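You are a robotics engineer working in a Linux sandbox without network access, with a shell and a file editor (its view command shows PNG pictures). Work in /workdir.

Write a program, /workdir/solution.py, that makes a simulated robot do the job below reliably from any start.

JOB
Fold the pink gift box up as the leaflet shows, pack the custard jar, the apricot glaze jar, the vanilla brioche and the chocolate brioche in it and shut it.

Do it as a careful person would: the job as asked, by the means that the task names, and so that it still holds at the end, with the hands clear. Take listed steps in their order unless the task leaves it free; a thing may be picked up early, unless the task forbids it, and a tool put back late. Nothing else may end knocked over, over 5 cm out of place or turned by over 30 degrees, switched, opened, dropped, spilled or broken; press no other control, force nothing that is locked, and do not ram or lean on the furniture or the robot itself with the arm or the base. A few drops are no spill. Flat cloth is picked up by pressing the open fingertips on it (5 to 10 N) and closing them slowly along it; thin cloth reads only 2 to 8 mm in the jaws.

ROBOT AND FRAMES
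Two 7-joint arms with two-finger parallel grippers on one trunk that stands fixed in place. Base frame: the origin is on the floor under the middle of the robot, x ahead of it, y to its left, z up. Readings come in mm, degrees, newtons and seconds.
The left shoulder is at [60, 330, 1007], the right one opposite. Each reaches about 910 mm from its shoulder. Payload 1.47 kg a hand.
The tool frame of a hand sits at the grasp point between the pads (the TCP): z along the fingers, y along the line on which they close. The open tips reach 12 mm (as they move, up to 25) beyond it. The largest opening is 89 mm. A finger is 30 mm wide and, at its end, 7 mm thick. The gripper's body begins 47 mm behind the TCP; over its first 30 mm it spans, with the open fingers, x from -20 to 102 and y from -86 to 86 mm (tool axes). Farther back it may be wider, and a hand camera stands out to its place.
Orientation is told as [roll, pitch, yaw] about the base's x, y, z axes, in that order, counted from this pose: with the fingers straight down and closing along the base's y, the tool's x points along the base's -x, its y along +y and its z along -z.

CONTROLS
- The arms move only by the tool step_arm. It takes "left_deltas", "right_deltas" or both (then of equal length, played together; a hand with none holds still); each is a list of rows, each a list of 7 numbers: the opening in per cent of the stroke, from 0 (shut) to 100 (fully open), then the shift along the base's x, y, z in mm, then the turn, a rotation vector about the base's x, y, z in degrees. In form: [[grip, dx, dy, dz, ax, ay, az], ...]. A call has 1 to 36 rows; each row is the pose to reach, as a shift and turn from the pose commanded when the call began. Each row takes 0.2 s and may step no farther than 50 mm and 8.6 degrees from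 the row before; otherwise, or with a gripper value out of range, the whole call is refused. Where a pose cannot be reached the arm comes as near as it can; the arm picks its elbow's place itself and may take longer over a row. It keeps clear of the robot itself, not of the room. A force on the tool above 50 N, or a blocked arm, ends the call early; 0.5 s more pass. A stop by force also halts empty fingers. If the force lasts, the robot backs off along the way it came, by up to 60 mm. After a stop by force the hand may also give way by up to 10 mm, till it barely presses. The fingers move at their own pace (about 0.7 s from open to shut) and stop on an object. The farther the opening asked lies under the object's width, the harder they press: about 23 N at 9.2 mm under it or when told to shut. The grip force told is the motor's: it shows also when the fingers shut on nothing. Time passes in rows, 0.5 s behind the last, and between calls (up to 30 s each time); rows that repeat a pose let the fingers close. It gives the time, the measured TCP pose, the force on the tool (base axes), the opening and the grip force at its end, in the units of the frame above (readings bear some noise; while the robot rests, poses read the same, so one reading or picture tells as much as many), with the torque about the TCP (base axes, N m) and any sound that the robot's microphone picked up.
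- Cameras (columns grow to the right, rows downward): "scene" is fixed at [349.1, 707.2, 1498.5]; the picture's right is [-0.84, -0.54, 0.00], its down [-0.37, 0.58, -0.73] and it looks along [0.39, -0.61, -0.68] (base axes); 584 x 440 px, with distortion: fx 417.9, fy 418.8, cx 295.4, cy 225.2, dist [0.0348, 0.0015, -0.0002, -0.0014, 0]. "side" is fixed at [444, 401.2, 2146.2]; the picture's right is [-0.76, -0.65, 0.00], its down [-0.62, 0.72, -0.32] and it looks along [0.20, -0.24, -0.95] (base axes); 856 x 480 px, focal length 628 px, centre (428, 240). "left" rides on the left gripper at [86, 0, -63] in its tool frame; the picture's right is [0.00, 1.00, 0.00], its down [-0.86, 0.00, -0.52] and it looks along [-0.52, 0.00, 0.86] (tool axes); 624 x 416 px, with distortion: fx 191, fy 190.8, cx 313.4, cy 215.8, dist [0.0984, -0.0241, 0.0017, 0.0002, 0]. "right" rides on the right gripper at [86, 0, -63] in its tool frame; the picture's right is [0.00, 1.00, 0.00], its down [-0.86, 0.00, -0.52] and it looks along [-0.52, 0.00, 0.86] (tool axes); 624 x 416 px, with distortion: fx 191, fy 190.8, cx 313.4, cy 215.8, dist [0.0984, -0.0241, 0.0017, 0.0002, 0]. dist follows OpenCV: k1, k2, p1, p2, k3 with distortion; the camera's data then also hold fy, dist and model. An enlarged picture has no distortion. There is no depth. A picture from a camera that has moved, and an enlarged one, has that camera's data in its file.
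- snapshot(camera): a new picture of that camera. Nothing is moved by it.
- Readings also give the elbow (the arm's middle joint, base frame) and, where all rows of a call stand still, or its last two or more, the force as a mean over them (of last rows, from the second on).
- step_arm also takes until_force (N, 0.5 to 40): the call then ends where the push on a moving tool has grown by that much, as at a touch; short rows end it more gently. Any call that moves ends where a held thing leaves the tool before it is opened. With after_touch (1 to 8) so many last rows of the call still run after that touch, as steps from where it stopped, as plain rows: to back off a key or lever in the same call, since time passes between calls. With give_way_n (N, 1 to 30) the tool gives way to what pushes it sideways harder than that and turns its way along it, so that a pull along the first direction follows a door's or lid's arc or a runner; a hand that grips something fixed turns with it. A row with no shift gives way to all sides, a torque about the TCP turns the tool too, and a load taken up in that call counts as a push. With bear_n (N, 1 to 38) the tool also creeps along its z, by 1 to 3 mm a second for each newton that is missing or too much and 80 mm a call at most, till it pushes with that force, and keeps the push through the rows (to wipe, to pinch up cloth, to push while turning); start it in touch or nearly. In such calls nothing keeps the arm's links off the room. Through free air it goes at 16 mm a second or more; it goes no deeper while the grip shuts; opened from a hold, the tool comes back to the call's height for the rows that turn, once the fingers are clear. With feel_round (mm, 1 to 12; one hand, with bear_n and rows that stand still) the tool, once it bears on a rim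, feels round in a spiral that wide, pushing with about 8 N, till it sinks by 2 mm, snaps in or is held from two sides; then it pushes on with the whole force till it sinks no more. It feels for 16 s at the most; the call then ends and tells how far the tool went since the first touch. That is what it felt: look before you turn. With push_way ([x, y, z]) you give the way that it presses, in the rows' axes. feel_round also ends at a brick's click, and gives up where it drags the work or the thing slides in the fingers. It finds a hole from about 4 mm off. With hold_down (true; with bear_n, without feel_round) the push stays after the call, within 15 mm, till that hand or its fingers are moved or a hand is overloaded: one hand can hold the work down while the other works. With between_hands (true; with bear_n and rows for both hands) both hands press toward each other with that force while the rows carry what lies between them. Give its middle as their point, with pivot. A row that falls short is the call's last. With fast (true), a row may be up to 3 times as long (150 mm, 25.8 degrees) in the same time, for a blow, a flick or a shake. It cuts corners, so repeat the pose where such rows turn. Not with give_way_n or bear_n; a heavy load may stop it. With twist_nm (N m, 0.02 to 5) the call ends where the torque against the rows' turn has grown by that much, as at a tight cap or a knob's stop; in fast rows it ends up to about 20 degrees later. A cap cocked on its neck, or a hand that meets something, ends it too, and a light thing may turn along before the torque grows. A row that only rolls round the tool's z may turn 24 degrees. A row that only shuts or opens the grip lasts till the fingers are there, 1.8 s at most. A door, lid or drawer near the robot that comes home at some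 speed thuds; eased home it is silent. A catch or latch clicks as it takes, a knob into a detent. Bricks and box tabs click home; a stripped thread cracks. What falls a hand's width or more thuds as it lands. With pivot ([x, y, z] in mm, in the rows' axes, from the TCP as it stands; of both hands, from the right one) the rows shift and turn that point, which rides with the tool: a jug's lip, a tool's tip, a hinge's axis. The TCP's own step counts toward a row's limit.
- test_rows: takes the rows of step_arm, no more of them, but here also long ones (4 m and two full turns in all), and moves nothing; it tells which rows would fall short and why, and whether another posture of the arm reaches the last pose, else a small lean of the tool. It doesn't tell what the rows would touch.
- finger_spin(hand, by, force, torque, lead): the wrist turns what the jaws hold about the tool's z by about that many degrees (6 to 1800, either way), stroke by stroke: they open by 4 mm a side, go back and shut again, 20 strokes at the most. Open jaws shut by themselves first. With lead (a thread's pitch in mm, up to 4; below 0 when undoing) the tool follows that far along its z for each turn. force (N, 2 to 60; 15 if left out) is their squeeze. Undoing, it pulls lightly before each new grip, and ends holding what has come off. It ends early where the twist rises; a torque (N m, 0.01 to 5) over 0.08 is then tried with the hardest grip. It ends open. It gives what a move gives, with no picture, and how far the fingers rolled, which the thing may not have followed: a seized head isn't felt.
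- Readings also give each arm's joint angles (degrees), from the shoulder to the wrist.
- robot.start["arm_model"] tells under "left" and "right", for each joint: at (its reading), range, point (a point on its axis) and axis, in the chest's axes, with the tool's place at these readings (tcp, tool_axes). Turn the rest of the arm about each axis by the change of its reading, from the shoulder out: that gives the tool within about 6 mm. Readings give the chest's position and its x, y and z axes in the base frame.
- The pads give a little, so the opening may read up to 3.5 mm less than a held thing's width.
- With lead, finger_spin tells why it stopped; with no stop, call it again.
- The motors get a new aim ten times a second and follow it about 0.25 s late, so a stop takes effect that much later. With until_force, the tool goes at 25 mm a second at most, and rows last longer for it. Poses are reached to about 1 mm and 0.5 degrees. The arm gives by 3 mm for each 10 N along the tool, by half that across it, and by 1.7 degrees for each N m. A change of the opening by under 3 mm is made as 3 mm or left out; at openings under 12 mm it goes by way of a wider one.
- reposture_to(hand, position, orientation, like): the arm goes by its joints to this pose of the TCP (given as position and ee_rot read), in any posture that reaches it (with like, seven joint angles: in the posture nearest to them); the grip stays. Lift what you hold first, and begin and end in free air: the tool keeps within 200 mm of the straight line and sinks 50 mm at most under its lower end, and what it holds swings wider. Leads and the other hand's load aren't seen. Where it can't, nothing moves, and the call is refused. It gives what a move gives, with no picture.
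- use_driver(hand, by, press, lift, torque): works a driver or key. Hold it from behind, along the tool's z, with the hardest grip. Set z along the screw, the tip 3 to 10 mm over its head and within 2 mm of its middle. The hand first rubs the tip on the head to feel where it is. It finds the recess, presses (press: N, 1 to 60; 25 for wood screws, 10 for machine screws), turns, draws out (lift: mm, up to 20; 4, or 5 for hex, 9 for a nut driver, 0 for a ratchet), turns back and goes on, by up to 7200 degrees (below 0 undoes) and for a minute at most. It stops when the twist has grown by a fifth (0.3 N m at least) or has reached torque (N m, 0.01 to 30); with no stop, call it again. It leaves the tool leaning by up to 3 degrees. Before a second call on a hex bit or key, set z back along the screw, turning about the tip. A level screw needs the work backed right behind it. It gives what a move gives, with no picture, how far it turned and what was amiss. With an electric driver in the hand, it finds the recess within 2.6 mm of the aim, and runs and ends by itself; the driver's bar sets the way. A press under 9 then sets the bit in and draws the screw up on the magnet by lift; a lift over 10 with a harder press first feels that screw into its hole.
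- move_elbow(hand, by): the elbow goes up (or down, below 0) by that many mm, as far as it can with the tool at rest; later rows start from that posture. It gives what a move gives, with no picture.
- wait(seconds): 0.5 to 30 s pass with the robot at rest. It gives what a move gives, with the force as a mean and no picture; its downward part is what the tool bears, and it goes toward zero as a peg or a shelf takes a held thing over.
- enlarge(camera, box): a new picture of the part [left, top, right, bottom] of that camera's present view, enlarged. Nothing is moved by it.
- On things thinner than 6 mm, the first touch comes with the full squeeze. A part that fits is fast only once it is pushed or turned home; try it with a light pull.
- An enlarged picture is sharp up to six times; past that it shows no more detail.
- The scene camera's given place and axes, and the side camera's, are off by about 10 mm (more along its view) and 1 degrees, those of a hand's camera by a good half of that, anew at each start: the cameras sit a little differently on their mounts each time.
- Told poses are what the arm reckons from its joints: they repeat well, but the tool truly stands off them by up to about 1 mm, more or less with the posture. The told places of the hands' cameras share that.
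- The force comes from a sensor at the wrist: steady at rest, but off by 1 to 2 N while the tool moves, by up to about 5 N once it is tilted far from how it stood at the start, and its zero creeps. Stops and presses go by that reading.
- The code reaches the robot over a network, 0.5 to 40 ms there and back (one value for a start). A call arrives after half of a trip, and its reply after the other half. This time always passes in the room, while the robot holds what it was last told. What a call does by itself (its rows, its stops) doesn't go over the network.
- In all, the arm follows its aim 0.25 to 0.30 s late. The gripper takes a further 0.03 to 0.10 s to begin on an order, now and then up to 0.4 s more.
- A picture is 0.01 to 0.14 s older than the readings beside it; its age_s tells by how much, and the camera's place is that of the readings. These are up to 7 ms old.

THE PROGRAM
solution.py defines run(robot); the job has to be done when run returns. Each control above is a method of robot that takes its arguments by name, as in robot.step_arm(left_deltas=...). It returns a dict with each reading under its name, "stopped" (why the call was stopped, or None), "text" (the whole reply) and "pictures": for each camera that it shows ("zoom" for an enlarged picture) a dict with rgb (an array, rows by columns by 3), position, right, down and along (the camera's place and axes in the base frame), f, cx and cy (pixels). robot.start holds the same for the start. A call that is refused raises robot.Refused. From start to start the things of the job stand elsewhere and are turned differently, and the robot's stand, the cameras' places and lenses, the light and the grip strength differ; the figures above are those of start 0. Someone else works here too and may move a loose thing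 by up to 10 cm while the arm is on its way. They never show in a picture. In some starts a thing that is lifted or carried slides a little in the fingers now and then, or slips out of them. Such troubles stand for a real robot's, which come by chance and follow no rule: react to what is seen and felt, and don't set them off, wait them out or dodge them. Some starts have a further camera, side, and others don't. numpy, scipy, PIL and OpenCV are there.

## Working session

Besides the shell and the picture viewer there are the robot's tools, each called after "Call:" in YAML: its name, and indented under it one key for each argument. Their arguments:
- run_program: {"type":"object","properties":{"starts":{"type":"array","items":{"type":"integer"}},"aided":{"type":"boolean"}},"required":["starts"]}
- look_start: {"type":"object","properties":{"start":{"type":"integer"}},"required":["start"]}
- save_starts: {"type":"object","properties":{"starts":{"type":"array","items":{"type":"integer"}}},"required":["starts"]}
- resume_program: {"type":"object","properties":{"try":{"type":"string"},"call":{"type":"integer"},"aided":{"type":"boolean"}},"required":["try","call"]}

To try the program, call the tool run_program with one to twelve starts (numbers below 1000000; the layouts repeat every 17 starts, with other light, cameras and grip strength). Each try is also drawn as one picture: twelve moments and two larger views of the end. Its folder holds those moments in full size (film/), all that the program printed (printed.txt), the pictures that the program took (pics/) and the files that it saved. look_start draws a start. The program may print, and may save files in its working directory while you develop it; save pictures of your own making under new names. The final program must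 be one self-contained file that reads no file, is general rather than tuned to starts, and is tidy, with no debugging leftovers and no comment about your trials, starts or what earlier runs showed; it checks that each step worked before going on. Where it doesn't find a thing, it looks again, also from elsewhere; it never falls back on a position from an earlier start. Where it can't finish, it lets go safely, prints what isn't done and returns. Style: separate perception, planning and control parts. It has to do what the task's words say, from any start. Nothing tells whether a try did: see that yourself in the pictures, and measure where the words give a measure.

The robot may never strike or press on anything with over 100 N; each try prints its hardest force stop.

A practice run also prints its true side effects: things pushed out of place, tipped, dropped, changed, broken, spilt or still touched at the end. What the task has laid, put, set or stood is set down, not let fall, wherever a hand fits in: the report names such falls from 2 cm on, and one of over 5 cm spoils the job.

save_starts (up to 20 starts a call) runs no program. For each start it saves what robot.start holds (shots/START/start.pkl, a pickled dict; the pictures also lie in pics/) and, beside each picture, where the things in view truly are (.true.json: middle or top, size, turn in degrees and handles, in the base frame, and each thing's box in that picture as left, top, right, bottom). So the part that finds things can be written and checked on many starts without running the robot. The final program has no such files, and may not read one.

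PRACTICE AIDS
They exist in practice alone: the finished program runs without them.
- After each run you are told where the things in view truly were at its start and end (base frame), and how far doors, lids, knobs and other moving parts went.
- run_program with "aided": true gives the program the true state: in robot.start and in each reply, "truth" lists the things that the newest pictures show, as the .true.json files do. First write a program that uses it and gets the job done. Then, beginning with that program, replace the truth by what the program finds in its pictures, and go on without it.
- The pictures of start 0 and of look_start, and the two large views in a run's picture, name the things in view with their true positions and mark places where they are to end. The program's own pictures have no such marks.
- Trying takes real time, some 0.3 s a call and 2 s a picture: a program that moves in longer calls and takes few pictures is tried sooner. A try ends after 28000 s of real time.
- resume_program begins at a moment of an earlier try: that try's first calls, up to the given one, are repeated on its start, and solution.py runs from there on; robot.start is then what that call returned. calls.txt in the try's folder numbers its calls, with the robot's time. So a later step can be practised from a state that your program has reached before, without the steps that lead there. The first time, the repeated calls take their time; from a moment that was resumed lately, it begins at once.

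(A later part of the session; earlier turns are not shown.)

```bash
cd /workdir; python3 dry.py 6 7 2>&1 | cut -c1-200 | head -50; cat > rep.py <<'E'
import sys,glob
for d in sorted(glob.glob('runs/%s_*'%sys.argv[1])):
    L=[l.rstrip()[:170] for l in open(d+'/printed.txt')]
    print('##',d,[l for l in L if l.startswith('==')][-1:] )
    for l in L:
        if not l.startswith(('==','  see','survey','   z ')) and 'click' not in l and 'short by 0.0' not in l: print(l)
E
```

```text
6 folding the left wall
  rig.grip({s: 0})                                                       l.f front:-1 | l.link front:4
  rig.go({s: [front_pinch(s, 90.5), front_pinch(s, 90.5).shifted((0, 0,  l.f front:-1 | l.link front:-1
  self.rig.go({s: [f.pose(held.shifted(UP)) for f in path] + [spot.pose( l.f front:-1 | l.link front:-1 | l.cam Lfe:-1
  rig.go({LEFT: [above.backed(40), above], RIGHT: over}, frame)          l.link Lw:7
  rig.go({LEFT: path[0]}, frame, mm=3)                                   l.f Lfe:4 Lbe:1 | l.link Lw:7
  rig.go({LEFT: [pose for pose in path for _ in range(2)]}, frame)       l.f Lfe:-0 Lbe:-1
  rig.grip({LEFT: eased.w})                                              l.f Lfe:0 Lbe:-1
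  rig.go({RIGHT: ears_pinch(41, 45)}, frame)                             r.body front:6 Rfe:4
  rig.grip({RIGHT: 0})                                                   r.f Rfe:-1 Rbe:-1 | r.link Rfe:-1 | r.body front:6 Rfe:4
  rig.go({LEFT: [eased.shifted(20 * UP), eased.shifted(60 * UP).backed(7 l.f Lfe:4 Lbe:1
  rig.shift(RIGHT, -3 * UP)                                              r.f Rfe:-1 Rbe:-1 | r.link Rfe:-1 | r.body front:4 Rfe:1
  rig.go({s: lift(first).backed(60), -s: tipped}, frame, deg=3)          r.f Rfe:-1 Rbe:-1 | r.link Rfe:-1 | r.body front:6 Rfe:3
  rig.go({-s: held}, frame, deg=3)                                       r.f Rfe:-1 Rbe:-1 | r.link Rfe:-1 | r.body front:5 Rfe:1
  rig.go({s: arc(roll, 0, 180)}, frame, mm=8)                            l.f Lfe:-1 Lo:-1 Lt:-1 Li:-1 | l.cam lid:3 Lw:3 Li:4 | l.link Lfe:3 Lo:2 Lt:-1 Li:-1 | l.body Li:-1
  rig.go({s: [rock(-2)] * 3 + arc(rock, -2, -7, 1) + arc(rock, -7, inwar l.f Lfe:-1 Lo:-1 Lt:-1 Li:4 | l.link Lfe:-1 Lo:-1 Lt:-1 Li:-1 | l.body Li:-1 | l.cam lid:4 Lw:4 Li:-1
  rig.go({s: [rock(-2)] * 3 + arc(rock, -2, -7, 1) + arc(rock, -7, inwar l.f Lfe:-1 Lo:-1 Lt:-1 Li:4 | l.link Lfe:-1 Lo:-1 Lt:-1 Li:-1 | l.body Li:-1 | l.cam lid:4 Lw:4 Li:-1
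  rig.go({s: [rock(-2)] * 3 + arc(rock, -2, -7, 1) + arc(rock, -7, inwar l.f Lfe:-1 Lo:-1 Lt:-1 Li:4 | l.link Lfe:-1 Lo:-1 Lt:-1 Li:-1 | l.body Li:-1 | l.cam lid:4 Lw:4 Li:-1
  rig.go({s: [rock(-2)] * 3 + arc(rock, -2, -7, 1) + arc(rock, -7, inwar l.f Lfe:-1 Lo:-1 Lt:-1 Li:4 | l.link Lfe:-1 Lo:-1 Lt:-1 Li:-1 | l.body Li:-1 | l.cam lid:4 Lw:4 Li:-1
  rig.grip({s: 30})                                                      l.f Lfe:3 Lo:4 Lt:5 | l.link Lt:6 Li:-1 | l.body Li:-1 | l.cam lid:4 Lw:4
  rig.go({s: [roll(180).opened(30).shifted(d) for d in ((-10, 0, 30), (- l.f Lfe:6 Lo:6 Lt:4 Li:4 front:2 | l.link Li:-1 | l.body Li:-1 | l.cam Li:6
  rig.go({s: [seat_pose(s, 100), seat_pose(s, 82)]}, frame)              l.f Lt:1 Li:-1 | l.link Li:-1 | l.body Li:-1
  rig.feel(s, -30 * UP, 25)                                              l.f Lo:-1 Lt:-1 Li:-1 | l.link Li:-1 | l.body Li:-1
  rig.go({s: [seat_pose(s, 110), seat_pose(s, 170).shifted((-30, 30 * s, l.f Lo:6 Lt:-1 Li:-1 | l.link Li:-1 | l.body Li:-1
  self.rig.grip({RIGHT: 30})                                             r.body front:5 Rfe:1
7 folding the right wall
  rig.grip({s: 0})                                                       l.f front:-2 | l.link front:4
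  rig.go({s: [front_pinch(s, 90.5), front_pinch(s, 90.5).shifted((0, 0,  l.f front:-1 | l.link front:3 Lt:5 Li:5
  rig.go({s: lift(first).backed(60), -s: tipped}, frame, deg=3)          l.f front:-1 Lt:-1 Li:-1 Lfe:-1 Lo:-1 | l.link front:4 Lfe:-1 Lo:-1 Lt:-1 Li:-1
  rig.go({-s: held}, frame, deg=3)                                       l.f front:-1 Lfe:-1 Lo:-0 Lt:-1 Li:-1 | l.link front:4 Lfe:-1 Lo:-1 Lt:-1 Li:-1
  rig.go({s: [f.pose(lift(90)) for f in (frame, spot, spot)],            l.f front:-1 | l.link front:-1 | r.f Ri:0
  rig.go({s: arc(roll, 0, 180)}, frame, mm=8)                            r.f Rfe:0 Rbe:3 Ro:-1 Rt:-1 Ri:-1 | r.link Ro:1 Rt:-0 Ri:-1 Rfe:6 | r.body Rt:7 Ri:-1
  rig.go({s: [rock(-2)] * 3 + arc(rock, -2, -7, 1) + arc(rock, -7, inwar r.f Rfe:-1 Rbe:-1 Ro:-1 Rt:-0 Ri:4 | r.link Rfe:-1 Ro:-1 Rt:-1 Ri:-1 | r.body Rt:6 Ri:-1 | r.cam Ri:-1
  rig.go({s: [rock(-2)] * 3 + arc(rock, -2, -7, 1) + arc(rock, -7, inwar r.f Rfe:-1 Rbe:-1 Ro:-1 Rt:-0 Ri:4 | r.link Rfe:-1 Ro:-1 Rt:-1 Ri:-1 | r.body Rt:6 Ri:-1 | r.cam Ri:-1
  rig.go({s: [rock(-2)] * 3 + arc(rock, -2, -7, 1) + arc(rock, -7, inwar r.f Rfe:-1 Rbe:-1 Ro:-1 Rt:-0 Ri:4 | r.link Rfe:-1 Ro:-1 Rt:-1 Ri:-1 | r.body front:7 Rt:6 Ri:-1 | r.cam Ri:-1
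  rig.go({s: [rock(-2)] * 3 + arc(rock, -2, -7, 1) + arc(rock, -7, inwar r.f Rfe:-1 Rbe:-1 Ro:-1 Rt:-0 Ri:4 | r.link Rfe:-1 Ro:-1 Rt:-1 Ri:-1 | r.body front:6 Rt:5 Ri:-1 | r.cam Ri:-1
  rig.grip({s: 30})                                                      r.f Ro:3 Rt:3 | r.link Rt:6 Ri:-1 | r.body front:6 Rt:5 Ri:-1
  rig.go({s: [roll(180).opened(30).shifted(d) for d in ((-10, 0, 30), (- r.f Ro:6 Rt:4 Ri:3 | r.link Ri:-1 | r.body Ri:-1
  rig.go({s: [seat_pose(s, 100), seat_pose(s, 82)]}, frame)              r.f Rt:1 Ri:-1 | r.link Ri:-1 | r.body Ri:-1
  rig.feel(s, -30 * UP, 25)                                              r.f Ro:-1 Rt:-1 Ri:-1 | r.link Ri:-1 | r.body Ri:-1
  rig.go({s: [seat_pose(s, 110), seat_pose(s, 170).shifted((-30, 30 * s, r.f Ro:6 Rt:-1 Ri:-1 | r.link Ri:-1 | r.body Ri:-1
  self.rig.go({RIGHT: arc(lid_lean, 15, -34, 7) + arc(lid_lean, -34, 0,  r.f lid:-1 tuck:3 | r.cam Rw:2 | r.link lid:-1 tuck:-1 | r.body lid:-1 tuck:-1
  self.rig.grip({s: 40})                                                 l.link Lt:5 Li:5
```

Call:
run_program:
  starts: [5,12,4,2]
  aided: true

```text
start 5: the program ran to its end; ended at 894 s after 428 calls; force stops 0; side effects: none; picture: runs/087_start5/film.png
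truly, at the start (base frame, mm): pink gift box middle [575.0, 218.0, 741.0], turned -77.0 degrees; custard jar middle [618.0, -290.0, 774.0], turned -47.0 degrees; pink gift box inside top [579.0, 219.0, 743.0], turned -77.0 degrees; apricot glaze jar middle [623.0, -163.0, 774.0], turned -47.0 degrees; vanilla brioche middle [557.0, -224.0, 774.0], turned 133.0 degrees; chocolate brioche middle [684.0, -229.0, 774.0], turned 133.0 degrees; small serving board middle [621.0, -227.0, 746.0], turned -47.0 degrees; pink gift box front wall middle [478.0, 196.0, 741.0], turned to 0.0 degrees (shut 90.0, open 0.0); pink gift box left front ear middle [450.0, 321.0, 741.0], turned to -0.0 degrees (shut 90.0, open 0.0); pink gift box right front ear middle [508.0, 70.0, 741.0], turned to -0.0 degrees (shut 90.0, open 0.0); pink gift box left outer wall middle [544.0, 353.0, 741.0], turned to 0.0 degrees (shut 90.0, open 0.0); pink gift box right outer wall middle [606.0, 82.0, 741.0], turned to 0.0 degrees (shut 90.0, open 0.0); pink gift box left wall top middle [535.0, 391.0, 741.0], turned to 0.0 degrees (shut 90.0, open 0.0); pink gift box right wall top middle [615.0, 45.0, 741.0], turned to 0.0 degrees (shut 90.0, open 0.0); pink gift box back wall middle [672.0, 240.0, 741.0], turned to -0.0 degrees (shut 90.0, open 0.0); pink gift box left inner wall middle [526.0, 429.0, 741.0], turned to 0.0 degrees (shut 90.0, open 0.0)
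truly, at the end (base frame, mm): pink gift box middle [565.0, 137.0, 741.0], turned -88.0 degrees; custard jar middle [597.0, 177.0, 765.0], turned -49.0 degrees; pink gift box inside top [569.0, 137.0, 743.0], turned -88.0 degrees; apricot glaze jar middle [597.0, 98.0, 765.0], turned -63.0 degrees; vanilla brioche middle [541.0, 174.0, 765.0], turned 123.0 degrees; chocolate brioche middle [543.0, 96.0, 765.0], turned 127.0 degrees; pink gift box left wall top middle [561.0, 237.0, 812.0], turned to 92.3 degrees (shut 90.0, open 0.0); pink gift box right wall top middle [568.0, 37.0, 812.0], turned to 92.9 degrees (shut 90.0, open 0.0); pink gift box left front ear middle [526.0, 236.0, 776.0], turned to 89.6 degrees (shut 90.0, open 0.0); pink gift box right front ear middle [532.0, 36.0, 776.0], turned to 89.6 degrees (shut 90.0, open 0.0); pink gift box left lid wing middle [563.0, 229.0, 783.0], turned to 89.2 degrees (shut 90.0, open 0.0); pink gift box lid middle [565.0, 137.0, 810.0], turned to 91.4 degrees (shut 90.0, open 0.0); pink gift box left outer wall middle [561.0, 240.0, 777.0], turned to 89.6 degrees (shut 90.0, open 0.0); pink gift box left inner wall middle [561.0, 233.0, 777.0], turned to 87.1 degrees (shut 90.0, open 0.0); pink gift box right lid wing middle [569.0, 45.0, 783.0], turned to 89.2 degrees (shut 90.0, open 0.0); pink gift box right outer wall middle [568.0, 33.0, 777.0], turned to 89.6 degrees (shut 90.0, open 0.0)
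truly, parts that move: pink gift box front wall turns from 90 (shut) to 0 (open) degrees: 0 at the start, -4.6 to 134.6 on the way, 89.3 at the end; pink gift box left front ear turns from 90 (shut) to 0 (open) degrees: -0 at the start, -0.7 to 139.7 on the way, 89.6 at the end; pink gift box right front ear turns from 90 (shut) to 0 (open) degrees: -0 at the start, -0.7 to 140.1 on the way, 89.6 at the end; pink gift box left outer wall turns from 90 (shut) to 0 (open) degrees: 0 at the start, 0 to 90.4 on the way, 89.6 at the end; pink gift box right outer wall turns from 90 (shut) to 0 (open) degrees: 0 at the start, 0 to 90.4 on the way, 89.6 at the end; pink gift box left wall top turns from 90 (shut) to 0 (open) degrees: 0 at the start, -0.1 to 99.6 on the way, 92.3 at the end; pink gift box right wall top turns from 90 (shut) to 0 (open) degrees: 0 at the start, 0 to 99.1 on the way, 92.9 at the end; pink gift box back wall turns from 90 (shut) to 0 (open) degrees: -0 at the start, -0.9 to 137.6 on the way, 90.7 at the end
146 t=339
  see #160 box 546.7,205.8,0.4 ag0.98/324 err(-0.3,-1.2,0.4) back=70/70 lid=-1/0 Rfe=-3/-1 Rbe=-3
  see #179 box 547.0,206.6,0.5 ag0.97/687 err(0.0,-1.4,0.5) front=81/80 back=67 lid=-2/0 Rfe=82/82 Rbe=80/81 Rw=-0/0
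== 5 done: folding the right ears resume 178 t=417
  see #192 box 576.4,170.7,0.4 ag0.94/695 err(0.4,-1.3,0.4) front=81/80 back=68 lid=-1/0
  see #210 box 577.9,169.1,0.5 ag0.97/513 err(-0.1,-1.9,0.5) back=90/89
   #219 step heard: click, click
   #220 step left hand out of reach, approached as far as the arm can: row 1 (row 1: the arm can't take that pose from this posture; short by 0.0 mm and 4.0 degrees)
  see #232 box 577.8,169.5,0.5 ag0.87/670 err(0.8,-1.5,0.5) lid=-0/0 Lo=89/90 Lt=90/93 (Li=90/86) (Rfe=90/83)
== 6 done: folding the left wall resume 231 t=524
   #248 step heard: click, click
   #249 step right hand out of reach, approached as far as the arm can: row 1 (row 1: the arm is stretched; short by 0.0 mm and 3.0 degrees)
  see #266 box 580.4,140.5,0.1 ag0.98/665 err(0.4,-1.5,0.1) lid=-8/-8 (Lt=90/93) Ro=92/90 Rt=90/93
== 7 done: folding the right wall resume 265 t=601
  see #287 box 580.1,141.9,0.1 ag0.98/462 err(0.1,-1.1,0.1) lid=-8/-8 (Rt=90/93) (Ri=90/86)
== 8 done: packing the custard jar resume 288 t=642
  see #309 box 579.4,138.6,0.3 ag0.96/458 err(0.4,-1.4,0.3) lid=-8/-8 (Rt=90/93) (Ri=90/86)
== 9 done: packing the apricot glaze jar resume 310 t=674
  see #330 box 578.2,141.3,-0.4 ag0.96/460 err(0.2,-1.7,0.6) lid=-8/-8 (Rt=90/93) (Ri=90/86)
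== 10 done: packing the vanilla brioche resume 331 t=704
  see #351 box 577.0,137.3,0.3 ag0.96/444 err(-0.0,-0.7,0.3) lid=-7/-8 (Rt=90/93) (Ri=90/86)
== 11 done: packing the chocolate brioche resume 352 t=735
  see #358 box 577.1,137.0,0.3 ag0.97/653 err(0.1,-1.0,0.3) lid=-7/-8 tuck=-0/-0 (Lt=90/93) (Li=90/86) (Rt=90/93)
  see #379 box 578.3,135.9,1.0 ag0.96/707 err(0.3,-1.1,-0.0) lid=-7/-8 tuck=78/79 (Li=90/87) (Rt=90/93)
== 12 done: folding the tuck flap resume 378 t=802
  see #396 box 580.2,135.4,1.4 ag0.98/696 err(0.2,-1.6,0.4) lid=12/10 tuck=79/79 Lw=36/36 (Li=90/87) Rw=38/37 (Rt=90/93)
== 13 done: folding the lid's wings resume 395 t=837
  see #412 box 559.9,135.3,0.6 ag0.86/497 err(-3.1,-1.7,-0.4) lid=49/47 tuck=79/79 (Li=90/87) (Rt=90/93)
  see #421 box 561.7,135.2,1.9 ag0.87/430 err(-3.3,-1.8,-0.1) lid=72/69 tuck=116/104 (Li=90/87)
  see #429 box 564.4,135.6,1.7 ag0.97/591 err(-0.6,-1.4,-0.3) lid=90/91 (Li=90/87) (Rt=90/93)
== 14 done: shutting the lid resume 428 t=894

start 12: the program ran to its end; ended at 881 s after 433 calls; force stops 0; side effects: none; picture: runs/087_start12/film.png
truly, at the start (base frame, mm): pink gift box middle [475.0, 268.0, 741.0], turned -102.0 degrees; custard jar middle [445.0, -73.0, 774.0], turned 171.0 degrees; pink gift box inside top [479.0, 267.0, 743.0], turned -102.0 degrees; apricot glaze jar middle [520.0, -175.0, 774.0], turned 171.0 degrees; vanilla brioche middle [534.0, -86.0, 774.0], turned -9.0 degrees; chocolate brioche middle [431.0, -162.0, 774.0], turned -9.0 degrees; small serving board middle [483.0, -124.0, 746.0], turned 171.0 degrees; pink gift box right front ear middle [352.0, 163.0, 741.0], turned to -0.0 degrees (shut 90.0, open 0.0); pink gift box front wall middle [378.0,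 289.0, 741.0], turned to 0.0 degrees (shut 90.0, open 0.0); pink gift box right outer wall middle [446.0, 132.0, 741.0], turned to 0.0 degrees (shut 90.0, open 0.0); pink gift box right inner wall middle [430.0, 57.0, 741.0], turned to 0.0 degrees (shut 90.0, open 0.0); pink gift box right wall top middle [438.0, 94.0, 741.0], turned to 0.0 degrees (shut 90.0, open 0.0); pink gift box right back ear middle [544.0, 122.0, 741.0], turned to 0.0 degrees (shut 90.0, open 0.0); pink gift box back wall middle [572.0, 247.0, 741.0], turned to -0.0 degrees (shut 90.0, open 0.0); pink gift box left front ear middle [406.0, 415.0, 741.0], turned to -0.0 degrees (shut 90.0, open 0.0); pink gift box left outer wall middle [504.0, 404.0, 741.0], turned to 0.0 degrees (shut 90.0, open 0.0)
truly, at the end (base frame, mm): pink gift box middle [474.0, 195.0, 741.0], turned -89.0 degrees; custard jar middle [507.0, 235.0, 765.0], turned 112.0 degrees; pink gift box inside top [478.0, 195.0, 743.0], turned -89.0 degrees; apricot glaze jar middle [509.0, 155.0, 765.0], turned 153.0 degrees; vanilla brioche middle [451.0, 234.0, 765.0], turned -34.0 degrees; chocolate brioche middle [453.0, 155.0, 765.0], turned -60.0 degrees; pink gift box left wall top middle [472.0, 295.0, 812.0], turned to 92.3 degrees (shut 90.0, open 0.0); pink gift box right wall top middle [476.0, 95.0, 812.0], turned to 92.6 degrees (shut 90.0, open 0.0); pink gift box left front ear middle [436.0, 294.0, 776.0], turned to 89.6 degrees (shut 90.0, open 0.0); pink gift box right front ear middle [441.0, 94.0, 776.0], turned to 89.6 degrees (shut 90.0, open 0.0); pink gift box left lid wing middle [473.0, 287.0, 783.0], turned to 89.2 degrees (shut 90.0, open 0.0); pink gift box lid middle [475.0, 195.0, 810.0],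 turned to 91.3 degrees (shut 90.0, open 0.0); pink gift box left outer wall middle [472.0, 298.0, 777.0], turned to 89.6 degrees (shut 90.0, open 0.0); pink gift box left inner wall middle [472.0, 291.0, 777.0], turned to 87.1 degrees (shut 90.0, open 0.0); pink gift box right lid wing middle [477.0, 103.0, 783.0], turned to 89.2 degrees (shut 90.0, open 0.0); pink gift box right outer wall middle [476.0, 91.0, 777.0], turned to 89.6 degrees (shut 90.0, open 0.0)
truly, parts that move: pink gift box right front ear turns from 90 (shut) to 0 (open) degrees: -0 at the start, -2.1 to 139.6 on the way, 89.6 at the end; pink gift box front wall turns from 90 (shut) to 0 (open) degrees: 0 at the start, -4.6 to 135.5 on the way, 89.3 at the end; pink gift box right outer wall turns from 90 (shut) to 0 (open) degrees: 0 at the start, 0 to 90.4 on the way, 89.6 at the end; pink gift box right inner wall turns from 90 (shut) to 0 (open) degrees: 0 at the start, 0 to 100.4 on the way, 86.8 at the end; pink gift box right wall top turns from 90 (shut) to 0 (open) degrees: 0 at the start, 0 to 99.3 on the way, 92.6 at the end; pink gift box right back ear turns from 90 (shut) to 0 (open) degrees: 0 at the start, -1.2 to 139.4 on the way, 89.6 at the end; pink gift box back wall turns from 90 (shut) to 0 (open) degrees: -0 at the start, -0.9 to 137.5 on the way, 90.8 at the end; pink gift box left front ear turns from 90 (shut) to 0 (open) degrees: -0 at the start, -2.1 to 139.6 on the way, 89.6 at the end
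x 565.5,232.3,-0.3 ag0.87/677 err(0.5,-2.7,-0.3) lid=-0/-0 Lo=90/90 Lt=97/93 (Li=90/86) (Rfe=90/82)
== 6 done: folding the left wall resume 212 t=490
   #227 step stopped in row 36 (right hand): the held thing left the tool; 
   #229 step heard: click, click
   #230 step right hand out of reach, approached as far as the arm can: row 1 (row 1: the arm is stretched; short by 0.0 mm and 3.0 degrees)
  see #247 box 493.3,199.3,-0.3 ag0.97/623 err(1.3,-2.7,-0.3) lid=-8/-7 (Lt=90/93) Ro=92/90 Rt=90/93
== 7 done: folding the right wall resume 246 t=570
   #253 test right hand would fall short: 7, 8, 9, 10, 11 (row 6: joint 1, 6 at its end ; short by 3.0 mm and 3.0 degrees; another posture of the arm reaches the last pose)
Trouble in packing the custard jar: the hand cannot get round the custard jar
   TROUBLE at call 260 lines [1725, 1706, 1336]
  see #267 box 492.8,199.5,-0.1 ag0.93/457 err(0.8,-2.5,-0.1) lid=-8/-7 (Rt=90/93) (Ri=90/87)
   #274 test right hand would fall short: 7, 8, 9, 10, 11 (row 6: joint 1, 6 at its end ; short by 3.0 mm and 2.0 degrees; another posture of the arm reaches the last pose)
  see #292 box 492.6,201.0,-0.2 ag0.90/455 err(0.6,-2.0,-0.2) lid=-8/-7 (Rt=90/93) (Ri=90/87)
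== 8 done: packing the custard jar resume 293 t=635
  see #314 box 491.7,197.7,-0.0 ag0.92/472 err(0.7,-2.3,-0.0) lid=-8/-7 (Rt=90/93) (Ri=90/87)
== 9 done: packing the apricot glaze jar resume 315 t=670
  see #335 box 490.9,199.8,-0.6 ag0.90/459 err(-0.1,-2.2,0.4) lid=-8/-7 (Rt=90/93) (Ri=90/87)
== 10 done: packing the vanilla brioche resume 336 t=699
  see #357 box 489.3,195.4,0.5 ag0.89/479 err(0.3,-2.6,0.5) lid=-8/-7 (Rt=90/93) (Ri=90/87)
== 11 done: packing the chocolate brioche resume 358 t=732
  see #364 box 489.8,195.7,0.2 ag0.97/647 err(0.8,-2.3,0.2) lid=-7/-7 tuck=-0/-0 (Lt=90/93) (Li=90/86) (Rt=90/93)
  see #385 box 491.1,194.1,0.7 ag0.98/675 err(1.1,-1.9,-0.3) lid=-7/-7 tuck=79/79 (Li=90/87) (Rt=90/93)
== 12 done: folding the tuck flap resume 384 t=796
  see #402 box 493.1,193.2,1.2 ag0.98/651 err(1.1,-1.8,0.2) lid=11/10 tuck=79/79 Lw=35/36 (Li=90/87) Rw=37/37 (Rt=90/93)
== 13 done: folding the lid's wings resume 401 t=830
  see #418 box 472.9,192.3,0.2 ag0.98/485 err(-1.1,-2.7,-0.8) lid=50/46 tuck=79/79 (Li=90/87) (Rt=90/93)
  see #426 box 472.7,192.5,1.0 ag0.98/472 err(-1.3,-2.5,-0.0) lid=71/68 tuck=106/105 (Li=90/87)
  see #434 box 474.9,192.6,1.0 ag0.96/583 err(0.9,-2.4,0.0) lid=90/91 (Li=90/87) (Rt=90/93)
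== 14 done: shutting the lid resume 433 t=881

start 4: the program ran to its end; ended at 874 s after 422 calls; force stops 0; side effects: none; picture: runs/087_start4/film.png
truly, at the start (base frame, mm): pink gift box middle [569.0, 332.0, 741.0], turned -64.0 degrees; custard jar middle [574.0, -136.0, 774.0], turned 47.0 degrees; pink gift box inside top [572.0, 333.0, 743.0], turned -64.0 degrees; apricot glaze jar middle [447.0, -139.0, 774.0], turned 47.0 degrees; vanilla brioche middle [512.0, -201.0, 774.0], turned -133.0 degrees; chocolate brioche middle [509.0, -74.0, 774.0], turned -133.0 degrees; small serving board middle [511.0, -137.0, 746.0], turned 47.0 degrees; pink gift box front wall middle [479.0, 289.0, 741.0], turned to 0.0 degrees (shut 90.0, open 0.0); pink gift box left front ear middle [424.0, 405.0, 741.0], turned to -0.0 degrees (shut 90.0, open 0.0); pink gift box right front ear middle [536.0, 173.0, 741.0], turned to -0.0 degrees (shut 90.0, open 0.0); pink gift box left outer wall middle [508.0, 457.0, 741.0], turned to 0.0 degrees (shut 90.0, open 0.0); pink gift box right outer wall middle [629.0, 206.0, 741.0], turned to 0.0 degrees (shut 90.0, open 0.0); pink gift box left wall top middle [491.0, 492.0, 741.0], turned to 0.0 degrees (shut 90.0, open 0.0); pink gift box right wall top middle [646.0, 171.0, 741.0], turned to 0.0 degrees (shut 90.0, open 0.0); pink gift box left inner wall middle [475.0, 526.0, 741.0], turned to 0.0 degrees (shut 90.0, open 0.0); pink gift box back wall middle [658.0, 375.0, 741.0], turned to -0.0 degrees (shut 90.0, open 0.0)
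truly, at the end (base frame, mm): pink gift box middle [477.0, 214.0, 741.0], turned -88.0 degrees; custard jar middle [510.0, 253.0, 765.0], turned 17.0 degrees; pink gift box inside top [481.0, 215.0, 743.0], turned -88.0 degrees; apricot glaze jar middle [513.0, 175.0, 765.0], turned 64.0 degrees; vanilla brioche middle [453.0, 252.0, 765.0], turned -147.0 degrees; chocolate brioche middle [457.0, 173.0, 765.0], turned -162.0 degrees; pink gift box left wall top middle [474.0, 315.0, 812.0], turned to 92.5 degrees (shut 90.0, open 0.0); pink gift box right wall top middle [481.0, 114.0, 813.0], turned to 89.4 degrees (shut 90.0, open 0.0); pink gift box left front ear middle [438.0, 313.0, 776.0], turned to 89.6 degrees (shut 90.0, open 0.0); pink gift box right front ear middle [445.0, 113.0, 776.0], turned to 89.6 degrees (shut 90.0, open 0.0); pink gift box left lid wing middle [475.0, 307.0, 783.0], turned to 89.2 degrees (shut 90.0, open 0.0); pink gift box lid middle [478.0, 214.0, 810.0], turned to 91.4 degrees (shut 90.0, open 0.0); pink gift box left outer wall middle [474.0, 318.0, 777.0], turned to 89.6 degrees (shut 90.0, open 0.0); pink gift box left inner wall middle [474.0, 311.0, 777.0], turned to 86.9 degrees (shut 90.0, open 0.0); pink gift box right lid wing middle [482.0, 122.0, 783.0], turned to 89.2 degrees (shut 90.0, open 0.0); pink gift box right outer wall middle [481.0, 111.0, 777.0], turned to 89.6 degrees (shut 90.0, open 0.0)
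truly, parts that move: pink gift box front wall turns from 90 (shut) to 0 (open) degrees: 0 at the start, -4.6 to 135.3 on the way, 89.3 at the end; pink gift box left front ear turns from 90 (shut) to 0 (open) degrees: -0 at the start, -1.9 to 140.5 on the way, 89.6 at the end; pink gift box right front ear turns from 90 (shut) to 0 (open) degrees: -0 at the start, -1.9 to 138.8 on the way, 89.6 at the end; pink gift box left outer wall turns from 90 (shut) to 0 (open) degrees: 0 at the start, 0 to 90.4 on the way, 89.6 at the end; pink gift box right outer wall turns from 90 (shut) to 0 (open) degrees: 0 at the start, 0 to 90.4 on the way, 89.6 at the end; pink gift box left wall top turns from 90 (shut) to 0 (open) degrees: 0 at the start, 0 to 99.5 on the way, 92.5 at the end; pink gift box right wall top turns from 90 (shut) to 0 (open) degrees: 0 at the start, 0 to 99.4 on the way, 89.4 at the end; pink gift box left inner wall turns from 90 (shut) to 0 (open) degrees: 0 at the start, 0 to 100.8 on the way, 86.9 at the end
box 472.9,270.9,0.3 ag0.94/378 err(0.9,-1.1,0.3) back=67/66 lid=-1/0 Rfe=-3/-1 Rbe=-2
  see #169 box 473.0,271.0,0.3 ag0.96/733 err(1.0,-1.0,0.3) front=82/81 back=64 lid=-1/0 Rfe=82/82 Rbe=82/82 Rw=-1/0
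== 5 done: folding the right ears resume 168 t=404
  see #184 box 556.4,259.9,0.3 ag0.96/733 err(0.4,-1.1,0.3) front=82/81 back=65 lid=-1/0
  see #202 box 557.6,258.8,0.5 ag0.93/482 err(0.6,-1.2,0.5) back=90/89
   #211 step heard: click, click
   #212 step left hand out of reach, approached as far as the arm can: row 1 (row 1: the arm can't take that pose from this posture; short by 0.0 mm and 5.0 degrees)
  see #224 box 559.6,258.3,0.2 ag0.87/666 err(0.6,-1.7,0.2) lid=1/0 Lo=90/90 Lt=90/94 (Li=90/86) (Rfe=90/83)
== 6 done: folding the left wall resume 223 t=515
   #232 test right hand would fall short: 17 (row 16: the arm is stretched; short by 8.0 mm and 3.0 degrees; another posture of the arm reaches the last pose)
   #234 test right hand would fall short: 17 (row 16: the arm is stretched; short by 8.0 mm and 3.0 degrees; another posture of the arm reaches the last pose)
   #245 step heard: click, click
  see #262 box 492.2,216.1,0.2 ag0.97/639 err(0.2,-0.9,0.2) lid=-9/-8 (Lt=90/94) Ro=92/90 Rt=90/90
== 7 done: folding the right wall resume 261 t=597
  see #282 box 492.3,218.8,0.2 ag0.94/561 err(0.3,-0.2,0.2) lid=-9/-8
== 8 done: packing the custard jar resume 283 t=635
  see #304 box 491.8,217.0,0.2 ag0.95/555 err(0.8,-0.0,0.2) lid=-9/-8
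== 9 done: packing the apricot glaze jar resume 305 t=666
  see #325 box 490.8,218.8,-0.3 ag0.92/554 err(0.8,-0.2,-0.3) lid=-8/-8
== 10 done: packing the vanilla brioche resume 326 t=697
  see #346 box 489.5,215.3,0.5 ag0.93/564 err(0.5,-0.7,0.5) lid=-8/-8
== 11 done: packing the chocolate brioche resume 347 t=726
  see #352 box 489.6,215.0,0.5 ag0.95/650 err(0.6,-1.0,0.5) lid=-8/-8 tuck=-0/-0 (Lt=90/94)
  see #373 box 490.6,214.3,0.8 ag0.95/706 err(0.6,-0.7,-0.2) lid=-8/-9 tuck=79/79 (Lt=90/93)
== 12 done: folding the tuck flap resume 372 t=789
  see #391 box 492.5,213.8,1.1 ag0.96/646 err(0.5,-1.2,0.1) lid=11/10 tuck=79/79 Lw=37/36 (Li=90/87) Rw=37/37
== 13 done: folding the lid's wings resume 390 t=823
  see #407 box 473.9,211.0,-0.0 ag0.97/432 err(-2.1,-3.0,-1.0) lid=50/47 tuck=80/79 (Li=90/87)
  see #415 box 475.8,213.6,1.4 ag0.94/371 err(-1.2,-0.4,-0.6) lid=71/69 tuck=100/104 (Li=90/87)
  see #423 box 476.9,213.5,1.6 ag0.95/553 err(-0.1,-0.5,-0.4) lid=90/91 (Li=90/87)
== 14 done: shutting the lid resume 422 t=874

start 2: the program ran to its end; ended at 894 s after 439 calls; force stops 0; side effects: none; picture: runs/087_start2/film.png
truly, at the start (base frame, mm): pink gift box middle [510.0, 241.0, 741.0], turned -106.0 degrees; custard jar middle [641.0, -63.0, 774.0], turned 93.0 degrees; pink gift box inside top [514.0, 240.0, 743.0], turned -106.0 degrees; apricot glaze jar middle [556.0, -158.0, 774.0], turned 93.0 degrees; vanilla brioche middle [646.0, -153.0, 774.0], turned -87.0 degrees; chocolate brioche middle [551.0, -69.0, 774.0], turned -87.0 degrees; pink gift box back wall middle [606.0, 213.0, 741.0], turned to -0.0 degrees (shut 90.0, open 0.0); pink gift box left back ear middle [640.0, 338.0, 741.0], turned to 0.0 degrees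 (shut 90.0, open 0.0); pink gift box right back ear middle [569.0, 90.0, 741.0], turned to 0.0 degrees (shut 90.0, open 0.0); pink gift box lid middle [700.0, 186.0, 741.0], turned to -0.0 degrees (shut 90.0, open 0.0); pink gift box left outer wall middle [549.0, 375.0, 741.0], turned to 0.0 degrees (shut 90.0, open 0.0); pink gift box right outer wall middle [472.0, 107.0, 741.0], turned to 0.0 degrees (shut 90.0, open 0.0); pink gift box front wall middle [415.0, 269.0, 741.0], turned to 0.0 degrees (shut 90.0, open 0.0); pink gift box left lid wing middle [734.0, 300.0, 741.0], turned to 0.0 degrees (shut 90.0, open 0.0); pink gift box left wall top middle [560.0, 412.0, 741.0], turned to 0.0 degrees (shut 90.0, open 0.0); pink gift box right lid wing middle [668.0, 72.0, 741.0], turned to 0.0 degrees (shut 90.0, open 0.0)
truly, at the end (base frame, mm): pink gift box middle [476.0, 222.0, 741.0], turned -92.0 degrees; custard jar middle [509.0, 262.0, 765.0], turned 43.0 degrees; pink gift box inside top [480.0, 222.0, 743.0], turned -92.0 degrees; apricot glaze jar middle [506.0, 183.0, 765.0], turned 72.0 degrees; vanilla brioche middle [453.0, 265.0, 765.0], turned -104.0 degrees; chocolate brioche middle [451.0, 185.0, 765.0], turned -116.0 degrees; pink gift box left wall top middle [480.0, 322.0, 812.0], turned to 93.0 degrees (shut 90.0, open 0.0); pink gift box right wall top middle [473.0, 122.0, 812.0], turned to 93.0 degrees (shut 90.0, open 0.0); pink gift box right front ear middle [437.0, 124.0, 776.0], turned to 89.6 degrees (shut 90.0, open 0.0); pink gift box left front ear middle [444.0, 324.0, 776.0], turned to 89.6 degrees (shut 90.0, open 0.0); pink gift box left lid wing middle [480.0, 315.0, 783.0], turned to 89.2 degrees (shut 90.0, open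 0.0); pink gift box right lid wing middle [474.0, 130.0, 783.0], turned to 89.2 degrees (shut 90.0, open 0.0); pink gift box lid middle [477.0, 222.0, 810.0], turned to 91.3 degrees (shut 90.0, open 0.0); pink gift box right outer wall middle [472.0, 119.0, 777.0], turned to 89.6 degrees (shut 90.0, open 0.0); pink gift box left outer wall middle [480.0, 326.0, 777.0], turned to 89.6 degrees (shut 90.0, open 0.0); pink gift box left inner wall middle [480.0, 319.0, 777.0], turned to 86.4 degrees (shut 90.0, open 0.0)
truly, parts that move: pink gift box back wall turns from 90 (shut) to 0 (open) degrees: -0 at the start, -1.1 to 137.5 on the way, 90.8 at the end; pink gift box left back ear turns from 90 (shut) to 0 (open) degrees: 0 at the start, -5.4 to 142.6 on the way, 89.6 at the end; pink gift box right back ear turns from 90 (shut) to 0 (open) degrees: 0 at the start, -1.1 to 141.8 on the way, 89.6 at the end; pink gift box lid turns from 90 (shut) to 0 (open) degrees: -0 at the start, -20 to 91.3 on the way, 91.3 at the end; pink gift box left outer wall turns from 90 (shut) to 0 (open) degrees: 0 at the start, 0 to 90.4 on the way, 89.6 at the end; pink gift box right outer wall turns from 90 (shut) to 0 (open) degrees: 0 at the start, 0 to 90.4 on the way, 89.6 at the end; pink gift box front wall turns from 90 (shut) to 0 (open) degrees: 0 at the start, -4.9 to 135.9 on the way, 89.3 at the end; pink gift box left lid wing turns from 90 (shut) to 0 (open) degrees: 0 at the start, -6.5 to 97.3 on the way, 89.2 at the end
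 box 560.5,250.9,0.1 ag0.94/526 err(1.5,0.9,0.1) back=91/89
   #226 step heard: click, click
   #227 step left hand out of reach, approached as far as the arm can: row 1 (row 1: the arm can't take that pose from this posture; short by 0.0 mm and 3.0 degrees)
  see #240 box 560.9,249.7,0.0 ag0.84/752 err(0.9,-0.3,0.0) lid=2/0 Lo=89/90 Lt=98/94 (Li=90/86) (Rfe=90/84)
== 6 done: folding the left wall resume 239 t=532
   #248 test right hand would fall short: 17, 18 (row 16: the arm is stretched; short by 9.0 mm and 4.0 degrees; another posture of the arm reaches the last pose)
   #250 test right hand would fall short: 17, 18 (row 16: the arm is stretched; short by 9.0 mm and 4.0 degrees; another posture of the arm reaches the last pose)
   #261 step heard: click, click
   #262 step right hand out of reach, approached as far as the arm can: row 1 (row 1: the arm can't take that pose from this posture; short by 0.0 mm and 3.0 degrees)
  see #279 box 492.6,219.9,-0.2 ag0.94/702 err(0.6,-0.1,-0.2) lid=-8/-8 (Lt=90/94) Ro=92/90 Rt=90/93 (Ri=90/86)
== 7 done: folding the right wall resume 278 t=613
  see #299 box 492.2,222.7,-0.2 ag0.93/578 err(0.2,0.7,-0.2) lid=-8/-8 (Rt=90/93) (Ri=90/86)
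== 8 done: packing the custard jar resume 300 t=651
  see #321 box 491.8,221.5,-0.1 ag0.91/565 err(0.8,0.5,-0.1) lid=-8/-8 (Rt=90/93) (Ri=90/86)
== 9 done: packing the apricot glaze jar resume 322 t=685
  see #342 box 490.3,225.8,-1.2 ag0.89/561 err(0.3,0.8,-0.2) lid=-8/-8 (Rt=90/93) (Ri=90/86)
== 10 done: packing the vanilla brioche resume 343 t=715
  see #363 box 489.1,223.0,-0.5 ag0.88/575 err(1.1,1.0,-0.5) lid=-8/-8 (Rt=90/93) (Ri=90/86)
== 11 done: packing the chocolate brioche resume 364 t=744
  see #369 box 489.6,222.7,-0.6 ag0.92/703 err(1.6,0.7,-0.6) lid=-8/-8 tuck=-1/-0 (Lt=90/94) (Rt=90/93)
  see #390 box 490.9,222.6,-0.7 ag0.93/749 err(0.9,0.6,0.3) lid=-7/-8 tuck=79/79 (Lt=90/93) (Rt=90/93)
== 12 done: folding the tuck flap resume 389 t=808
  see #408 box 493.3,223.2,-1.4 ag0.92/672 err(1.3,0.2,-0.4) lid=12/11 tuck=79/79 Lw=37/37 (Lt=90/93) Rw=39/36 (Rt=90/93)
== 13 done: folding the lid's wings resume 407 t=842
  see #424 box 474.1,222.5,-2.7 ag0.81/504 err(-1.9,0.5,0.3) lid=49/47 tuck=80/79 (Lt=90/93) (Li=90/86)
  see #432 box 474.3,220.8,-2.2 ag0.79/522 err(-1.7,-1.2,-0.2) lid=72/68 tuck=99/105 (Lt=90/93) (Li=90/86)
  see #440 box 476.0,223.3,-3.1 ag0.92/630 err(-0.0,1.3,-1.1) lid=90/91 (Lt=90/93) (Li=90/86) (Rt=90/93)
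== 14 done: shutting the lid resume 439 t=894
```

```bash
cd /workdir && cat build.sh && wc -l parts/*.py && cat parts/7_run.py && cat parts/dev.py && cat /tmp/patch.py
```

```text
#!/bin/bash
# build.sh LAST [state.pkl]  -> development build ; build.sh final
cd /workdir
if [ "$1" = final ]; then cat parts/[1-7]_*.py > solution.py; else
cat parts/[1-7]_*.py parts/dev.py > solution.py
python3 -c "import sys; print('LAST=$1'); print('RESUME=',repr(open('$2','rb').read()) if '$2' else None)" >> solution.py
[ -f /tmp/patch.py ] && cat /tmp/patch.py >> solution.py
fi
python3 -m py_compile solution.py && wc -l solution.py
  216 parts/1_geometry.py
  292 parts/2_perception.py
  114 parts/3_things.py
  428 parts/4_planning.py
  273 parts/5_control.py
  548 parts/6_job.py
   24 parts/7_run.py
   75 parts/dev.py
 1970 total


def carry_out(job, purpose, step, review):
    """Try a step a few times, letting go and looking anew in between.  Tells whether it has worked."""
    for attempt in range(4):
        try:
            if attempt:
                review()
            step()
            return True
        except (Trouble, job.rig.robot.Refused) as trouble:
            print(f"Trouble in {purpose}: {trouble}")
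            job.let_go()
    return False


def run(robot):
    job = Job(robot)
    steps = job.steps()
    while steps and carry_out(job, *steps[0]):
        steps.pop(0)
    with contextlib.suppress(Trouble, robot.Refused):
        job.rig.fly(PARK)
    print("Not done: " + ", ".join(step[0] for step in steps) if steps else "The box is folded, packed and shut.")


# ---------------------------------------------------------------- development wrapper
import pickle, traceback, sys, os
TN={"front wall":"front","back wall":"back","lid":"lid","tuck flap":"tuck"}
for _s in SIDES:
    for a,b in (("front ear","front ear"),("back ear","back ear"),("lid wing","wing"),("outer wall","outer"),("wall top","top"),("inner wall","inner")): TN[f"{NAME[_s]} {a}"]=(b,_s)
def short(k): return k if isinstance(k,str) else NAME[k[1]][0].upper()+"".join(w[0] for w in k[0].split())
FILM=None; RETRY=False; JOB=[]
class Spy:
    def __init__(s,robot): s.r=robot; s.start=robot.start; s.Refused=robot.Refused; s.truth={}; s.when={}; s.n=0; s.k=0; s.moved=0; s.see(robot.start)
    def see(s,r):
        for t in r.get("truth") or []:
            n=t["name"].replace("pink gift box","").strip() or "box"; n=TN.get(n,n); s.truth[n]=t; s.when[n]=s.n
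    def __getattr__(s,name):
        def call(**k):
            try: r=getattr(s.r,name)(**k)
            except s.Refused as e: print("   refused",name,str(e)[:90]); s.n+=1; raise
            s.n+=1
            if name in("step_arm","reposture_to","wait"): s.moved=s.n
            if name=="move_elbow": print("   elbow",k["hand"],np.round(r[k["hand"]+"_joint angles"]))
            s.see(r)
            ex=[l for l in r["text"].split("\n") if ("heard" in l or "stopped in" in l or "out of reach" in l or "fall short" in l) and "as much as was" not in l]
            if FILM and name in("step_arm","reposture_to") and FILM[0]<=s.k<FILM[1]:
                fr=[f for f in traceback.extract_stack() if f.name not in("call","go","shift","grip","feel","note","fly","prepare","reposture")][-1]
                px=JOB[0].scene.project(JOB[0].box.frame.point(FILM[2])); h=FILM[3]*JOB[0].scene.focal[0]/JOB[0].scene.depth(JOB[0].box.frame.point(FILM[2]))
                s.see(s.r.enlarge(camera="scene",box=[int(max(px[0]-h,0)),int(max(px[1]-h*.75,0)),int(px[0]+h),int(px[1]+h*.75)]))
                if not all(n in s.fresh() for n in FILM[4]): s.see(s.r.snapshot(camera="side" if "side" in s.start["pictures"] else "left"))
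                print(f"   f{s.k} {name[:4]} L{fr.lineno}"," ".join(f"{short(n)}={s.truth[n]['now']:.0f}" if n!="box" else "box%d,%d,%d"%(*s.truth[n]['centre'][:2],s.truth[n]['yaw']+90) for n in FILM[4] if n in s.fresh()),*[np.round(r[h+"_wrist_force"]).astype(int) for h in("left","right")],*[round(r[h+"_opening"]) for h in("left","right")],*[round(r[h+"_position"][2],1) for h in("left","right")],*[np.round(r[h+"_joint angles"]).astype(int) for h in FILM[5:]])
            if name in("step_arm","wait") and max(np.linalg.norm(r[h+"_wrist_force"]) for h in("left","right"))>27: print(f"   F #{s.r._n} L{[f.lineno for f in traceback.extract_stack() if f.name not in('call','go','shift','grip','feel','wait')][-1]}",*[np.round(r[h+"_wrist_force"]).astype(int) for h in("left","right")])
            s.k+=name in("step_arm","reposture_to")
            if ex: print(f"   #{s.r._n} {name[:4]}",re.sub(r"the commanded pose.*|\(1 is at the shoulder\)|row \d+, ","", " | ".join(ex))[:170])
            return r
        return call
    def fresh(s): return [k for k in s.truth if s.when[k]>=s.moved]
def tell(job,tag,folds=()):
    sp=job.rig.robot; b=job.box; o=f"{tag} #{sp.r._n} box {b['x']:.1f},{b['y']:.1f},{b['yaw']:.1f} ag%.2f/%d"%agreement(job.views,b)
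    if "box" in sp.fresh():
        t=sp.truth["box"]; o+=f" err({b['x']-t['centre'][0]:.1f},{b['y']-t['centre'][1]:.1f},{wrap(b['yaw']-90-t['yaw']):.1f})"+(f" TILT{t['tilt']}" if t.get('tilt',0)>1 else "")
    for k in PANELS:
        t=sp.truth[k]["now"] if k in sp.fresh() and "now" in sp.truth[k] else None
        if k in folds: o+=f" {short(k)}={b[k]:.0f}"+(f"/{t:.0f}" if t is not None else "")
        elif t is not None and abs(t-b[k])>2.5: o+=f" ({short(k)}={b[k]:.0f}/{t:.0f})"
    print(o)
def spy_on(job):
    g=job.glance
    def glance(folds=None):
        try: g(folds)
        finally: tell(job,"  see",folds or ())
    job.glance=glance
def peek(job,tag,*names):
    sp=job.rig.robot
    for cam in ("side","left","right","scene"):
        if all(n in sp.fresh() for n in names): break
        try: sp.snapshot(camera=cam)
        except Exception: pass
    print(f"  peek {tag} #{sp.r._n}"," ".join(f"{short(n)}={sp.truth[n]['now']:.1f}" for n in names if n in sp.fresh()),*[np.round(job.rig.force(s),1) for s in SIDES],[round(job.rig.measured(s).w,1) for s in SIDES])
def run(robot):
    job=Job(Spy(robot)); JOB.append(job); spy_on(job); steps=job.steps(); first=0
    if RESUME:
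        d=pickle.loads(RESUME); first=d.pop("i"); job.rig.mounts=d.pop("mounts")
        job.box=Box(d.pop("box")); job.table=Frame(*d.pop("table")); pk=d.pop('pk',{}); job.packed={i:pk[i.name] for i in ITEMS if i.name in pk}; job.__dict__.update(d); job.scene=job.rig.snapshot("scene")
    lg=job.let_go
    def let_go():
        print("   TROUBLE at call",robot._n,"lines",[f.lineno for f in traceback.extract_tb(sys.exc_info()[2])][1:4])
        if not RETRY: raise KeyboardInterrupt
        lg()
    job.let_go=let_go
    for i,(name,step,review) in list(enumerate(steps))[first:LAST]:
        try:
            if not carry_out(job,name,step,review): return
        except KeyboardInterrupt: return
        if i==0: tell(job,"survey"); print("   z %.1f edge %.1f yaw %.1f"%(job.box["z"],job.table.o[0],job.table.yaw),np.round(job.board.mean(0)),[(c[0],np.round(m,1).tolist()) for c,m in job.rig.mounts.items()])
        pickle.dump(dict(i=i+1,mounts=job.rig.mounts,box=job.box.values,table=(*job.table.o,job.table.yaw),board=job.board,pk={i.name:f for i,f in job.packed.items()}),open(f"state{i+1}.pkl","wb"))
        print(f"== {i+1} done: {name} resume {robot._n-1} t={job.rig.readings['time']:.0f}")
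RETRY=True
```

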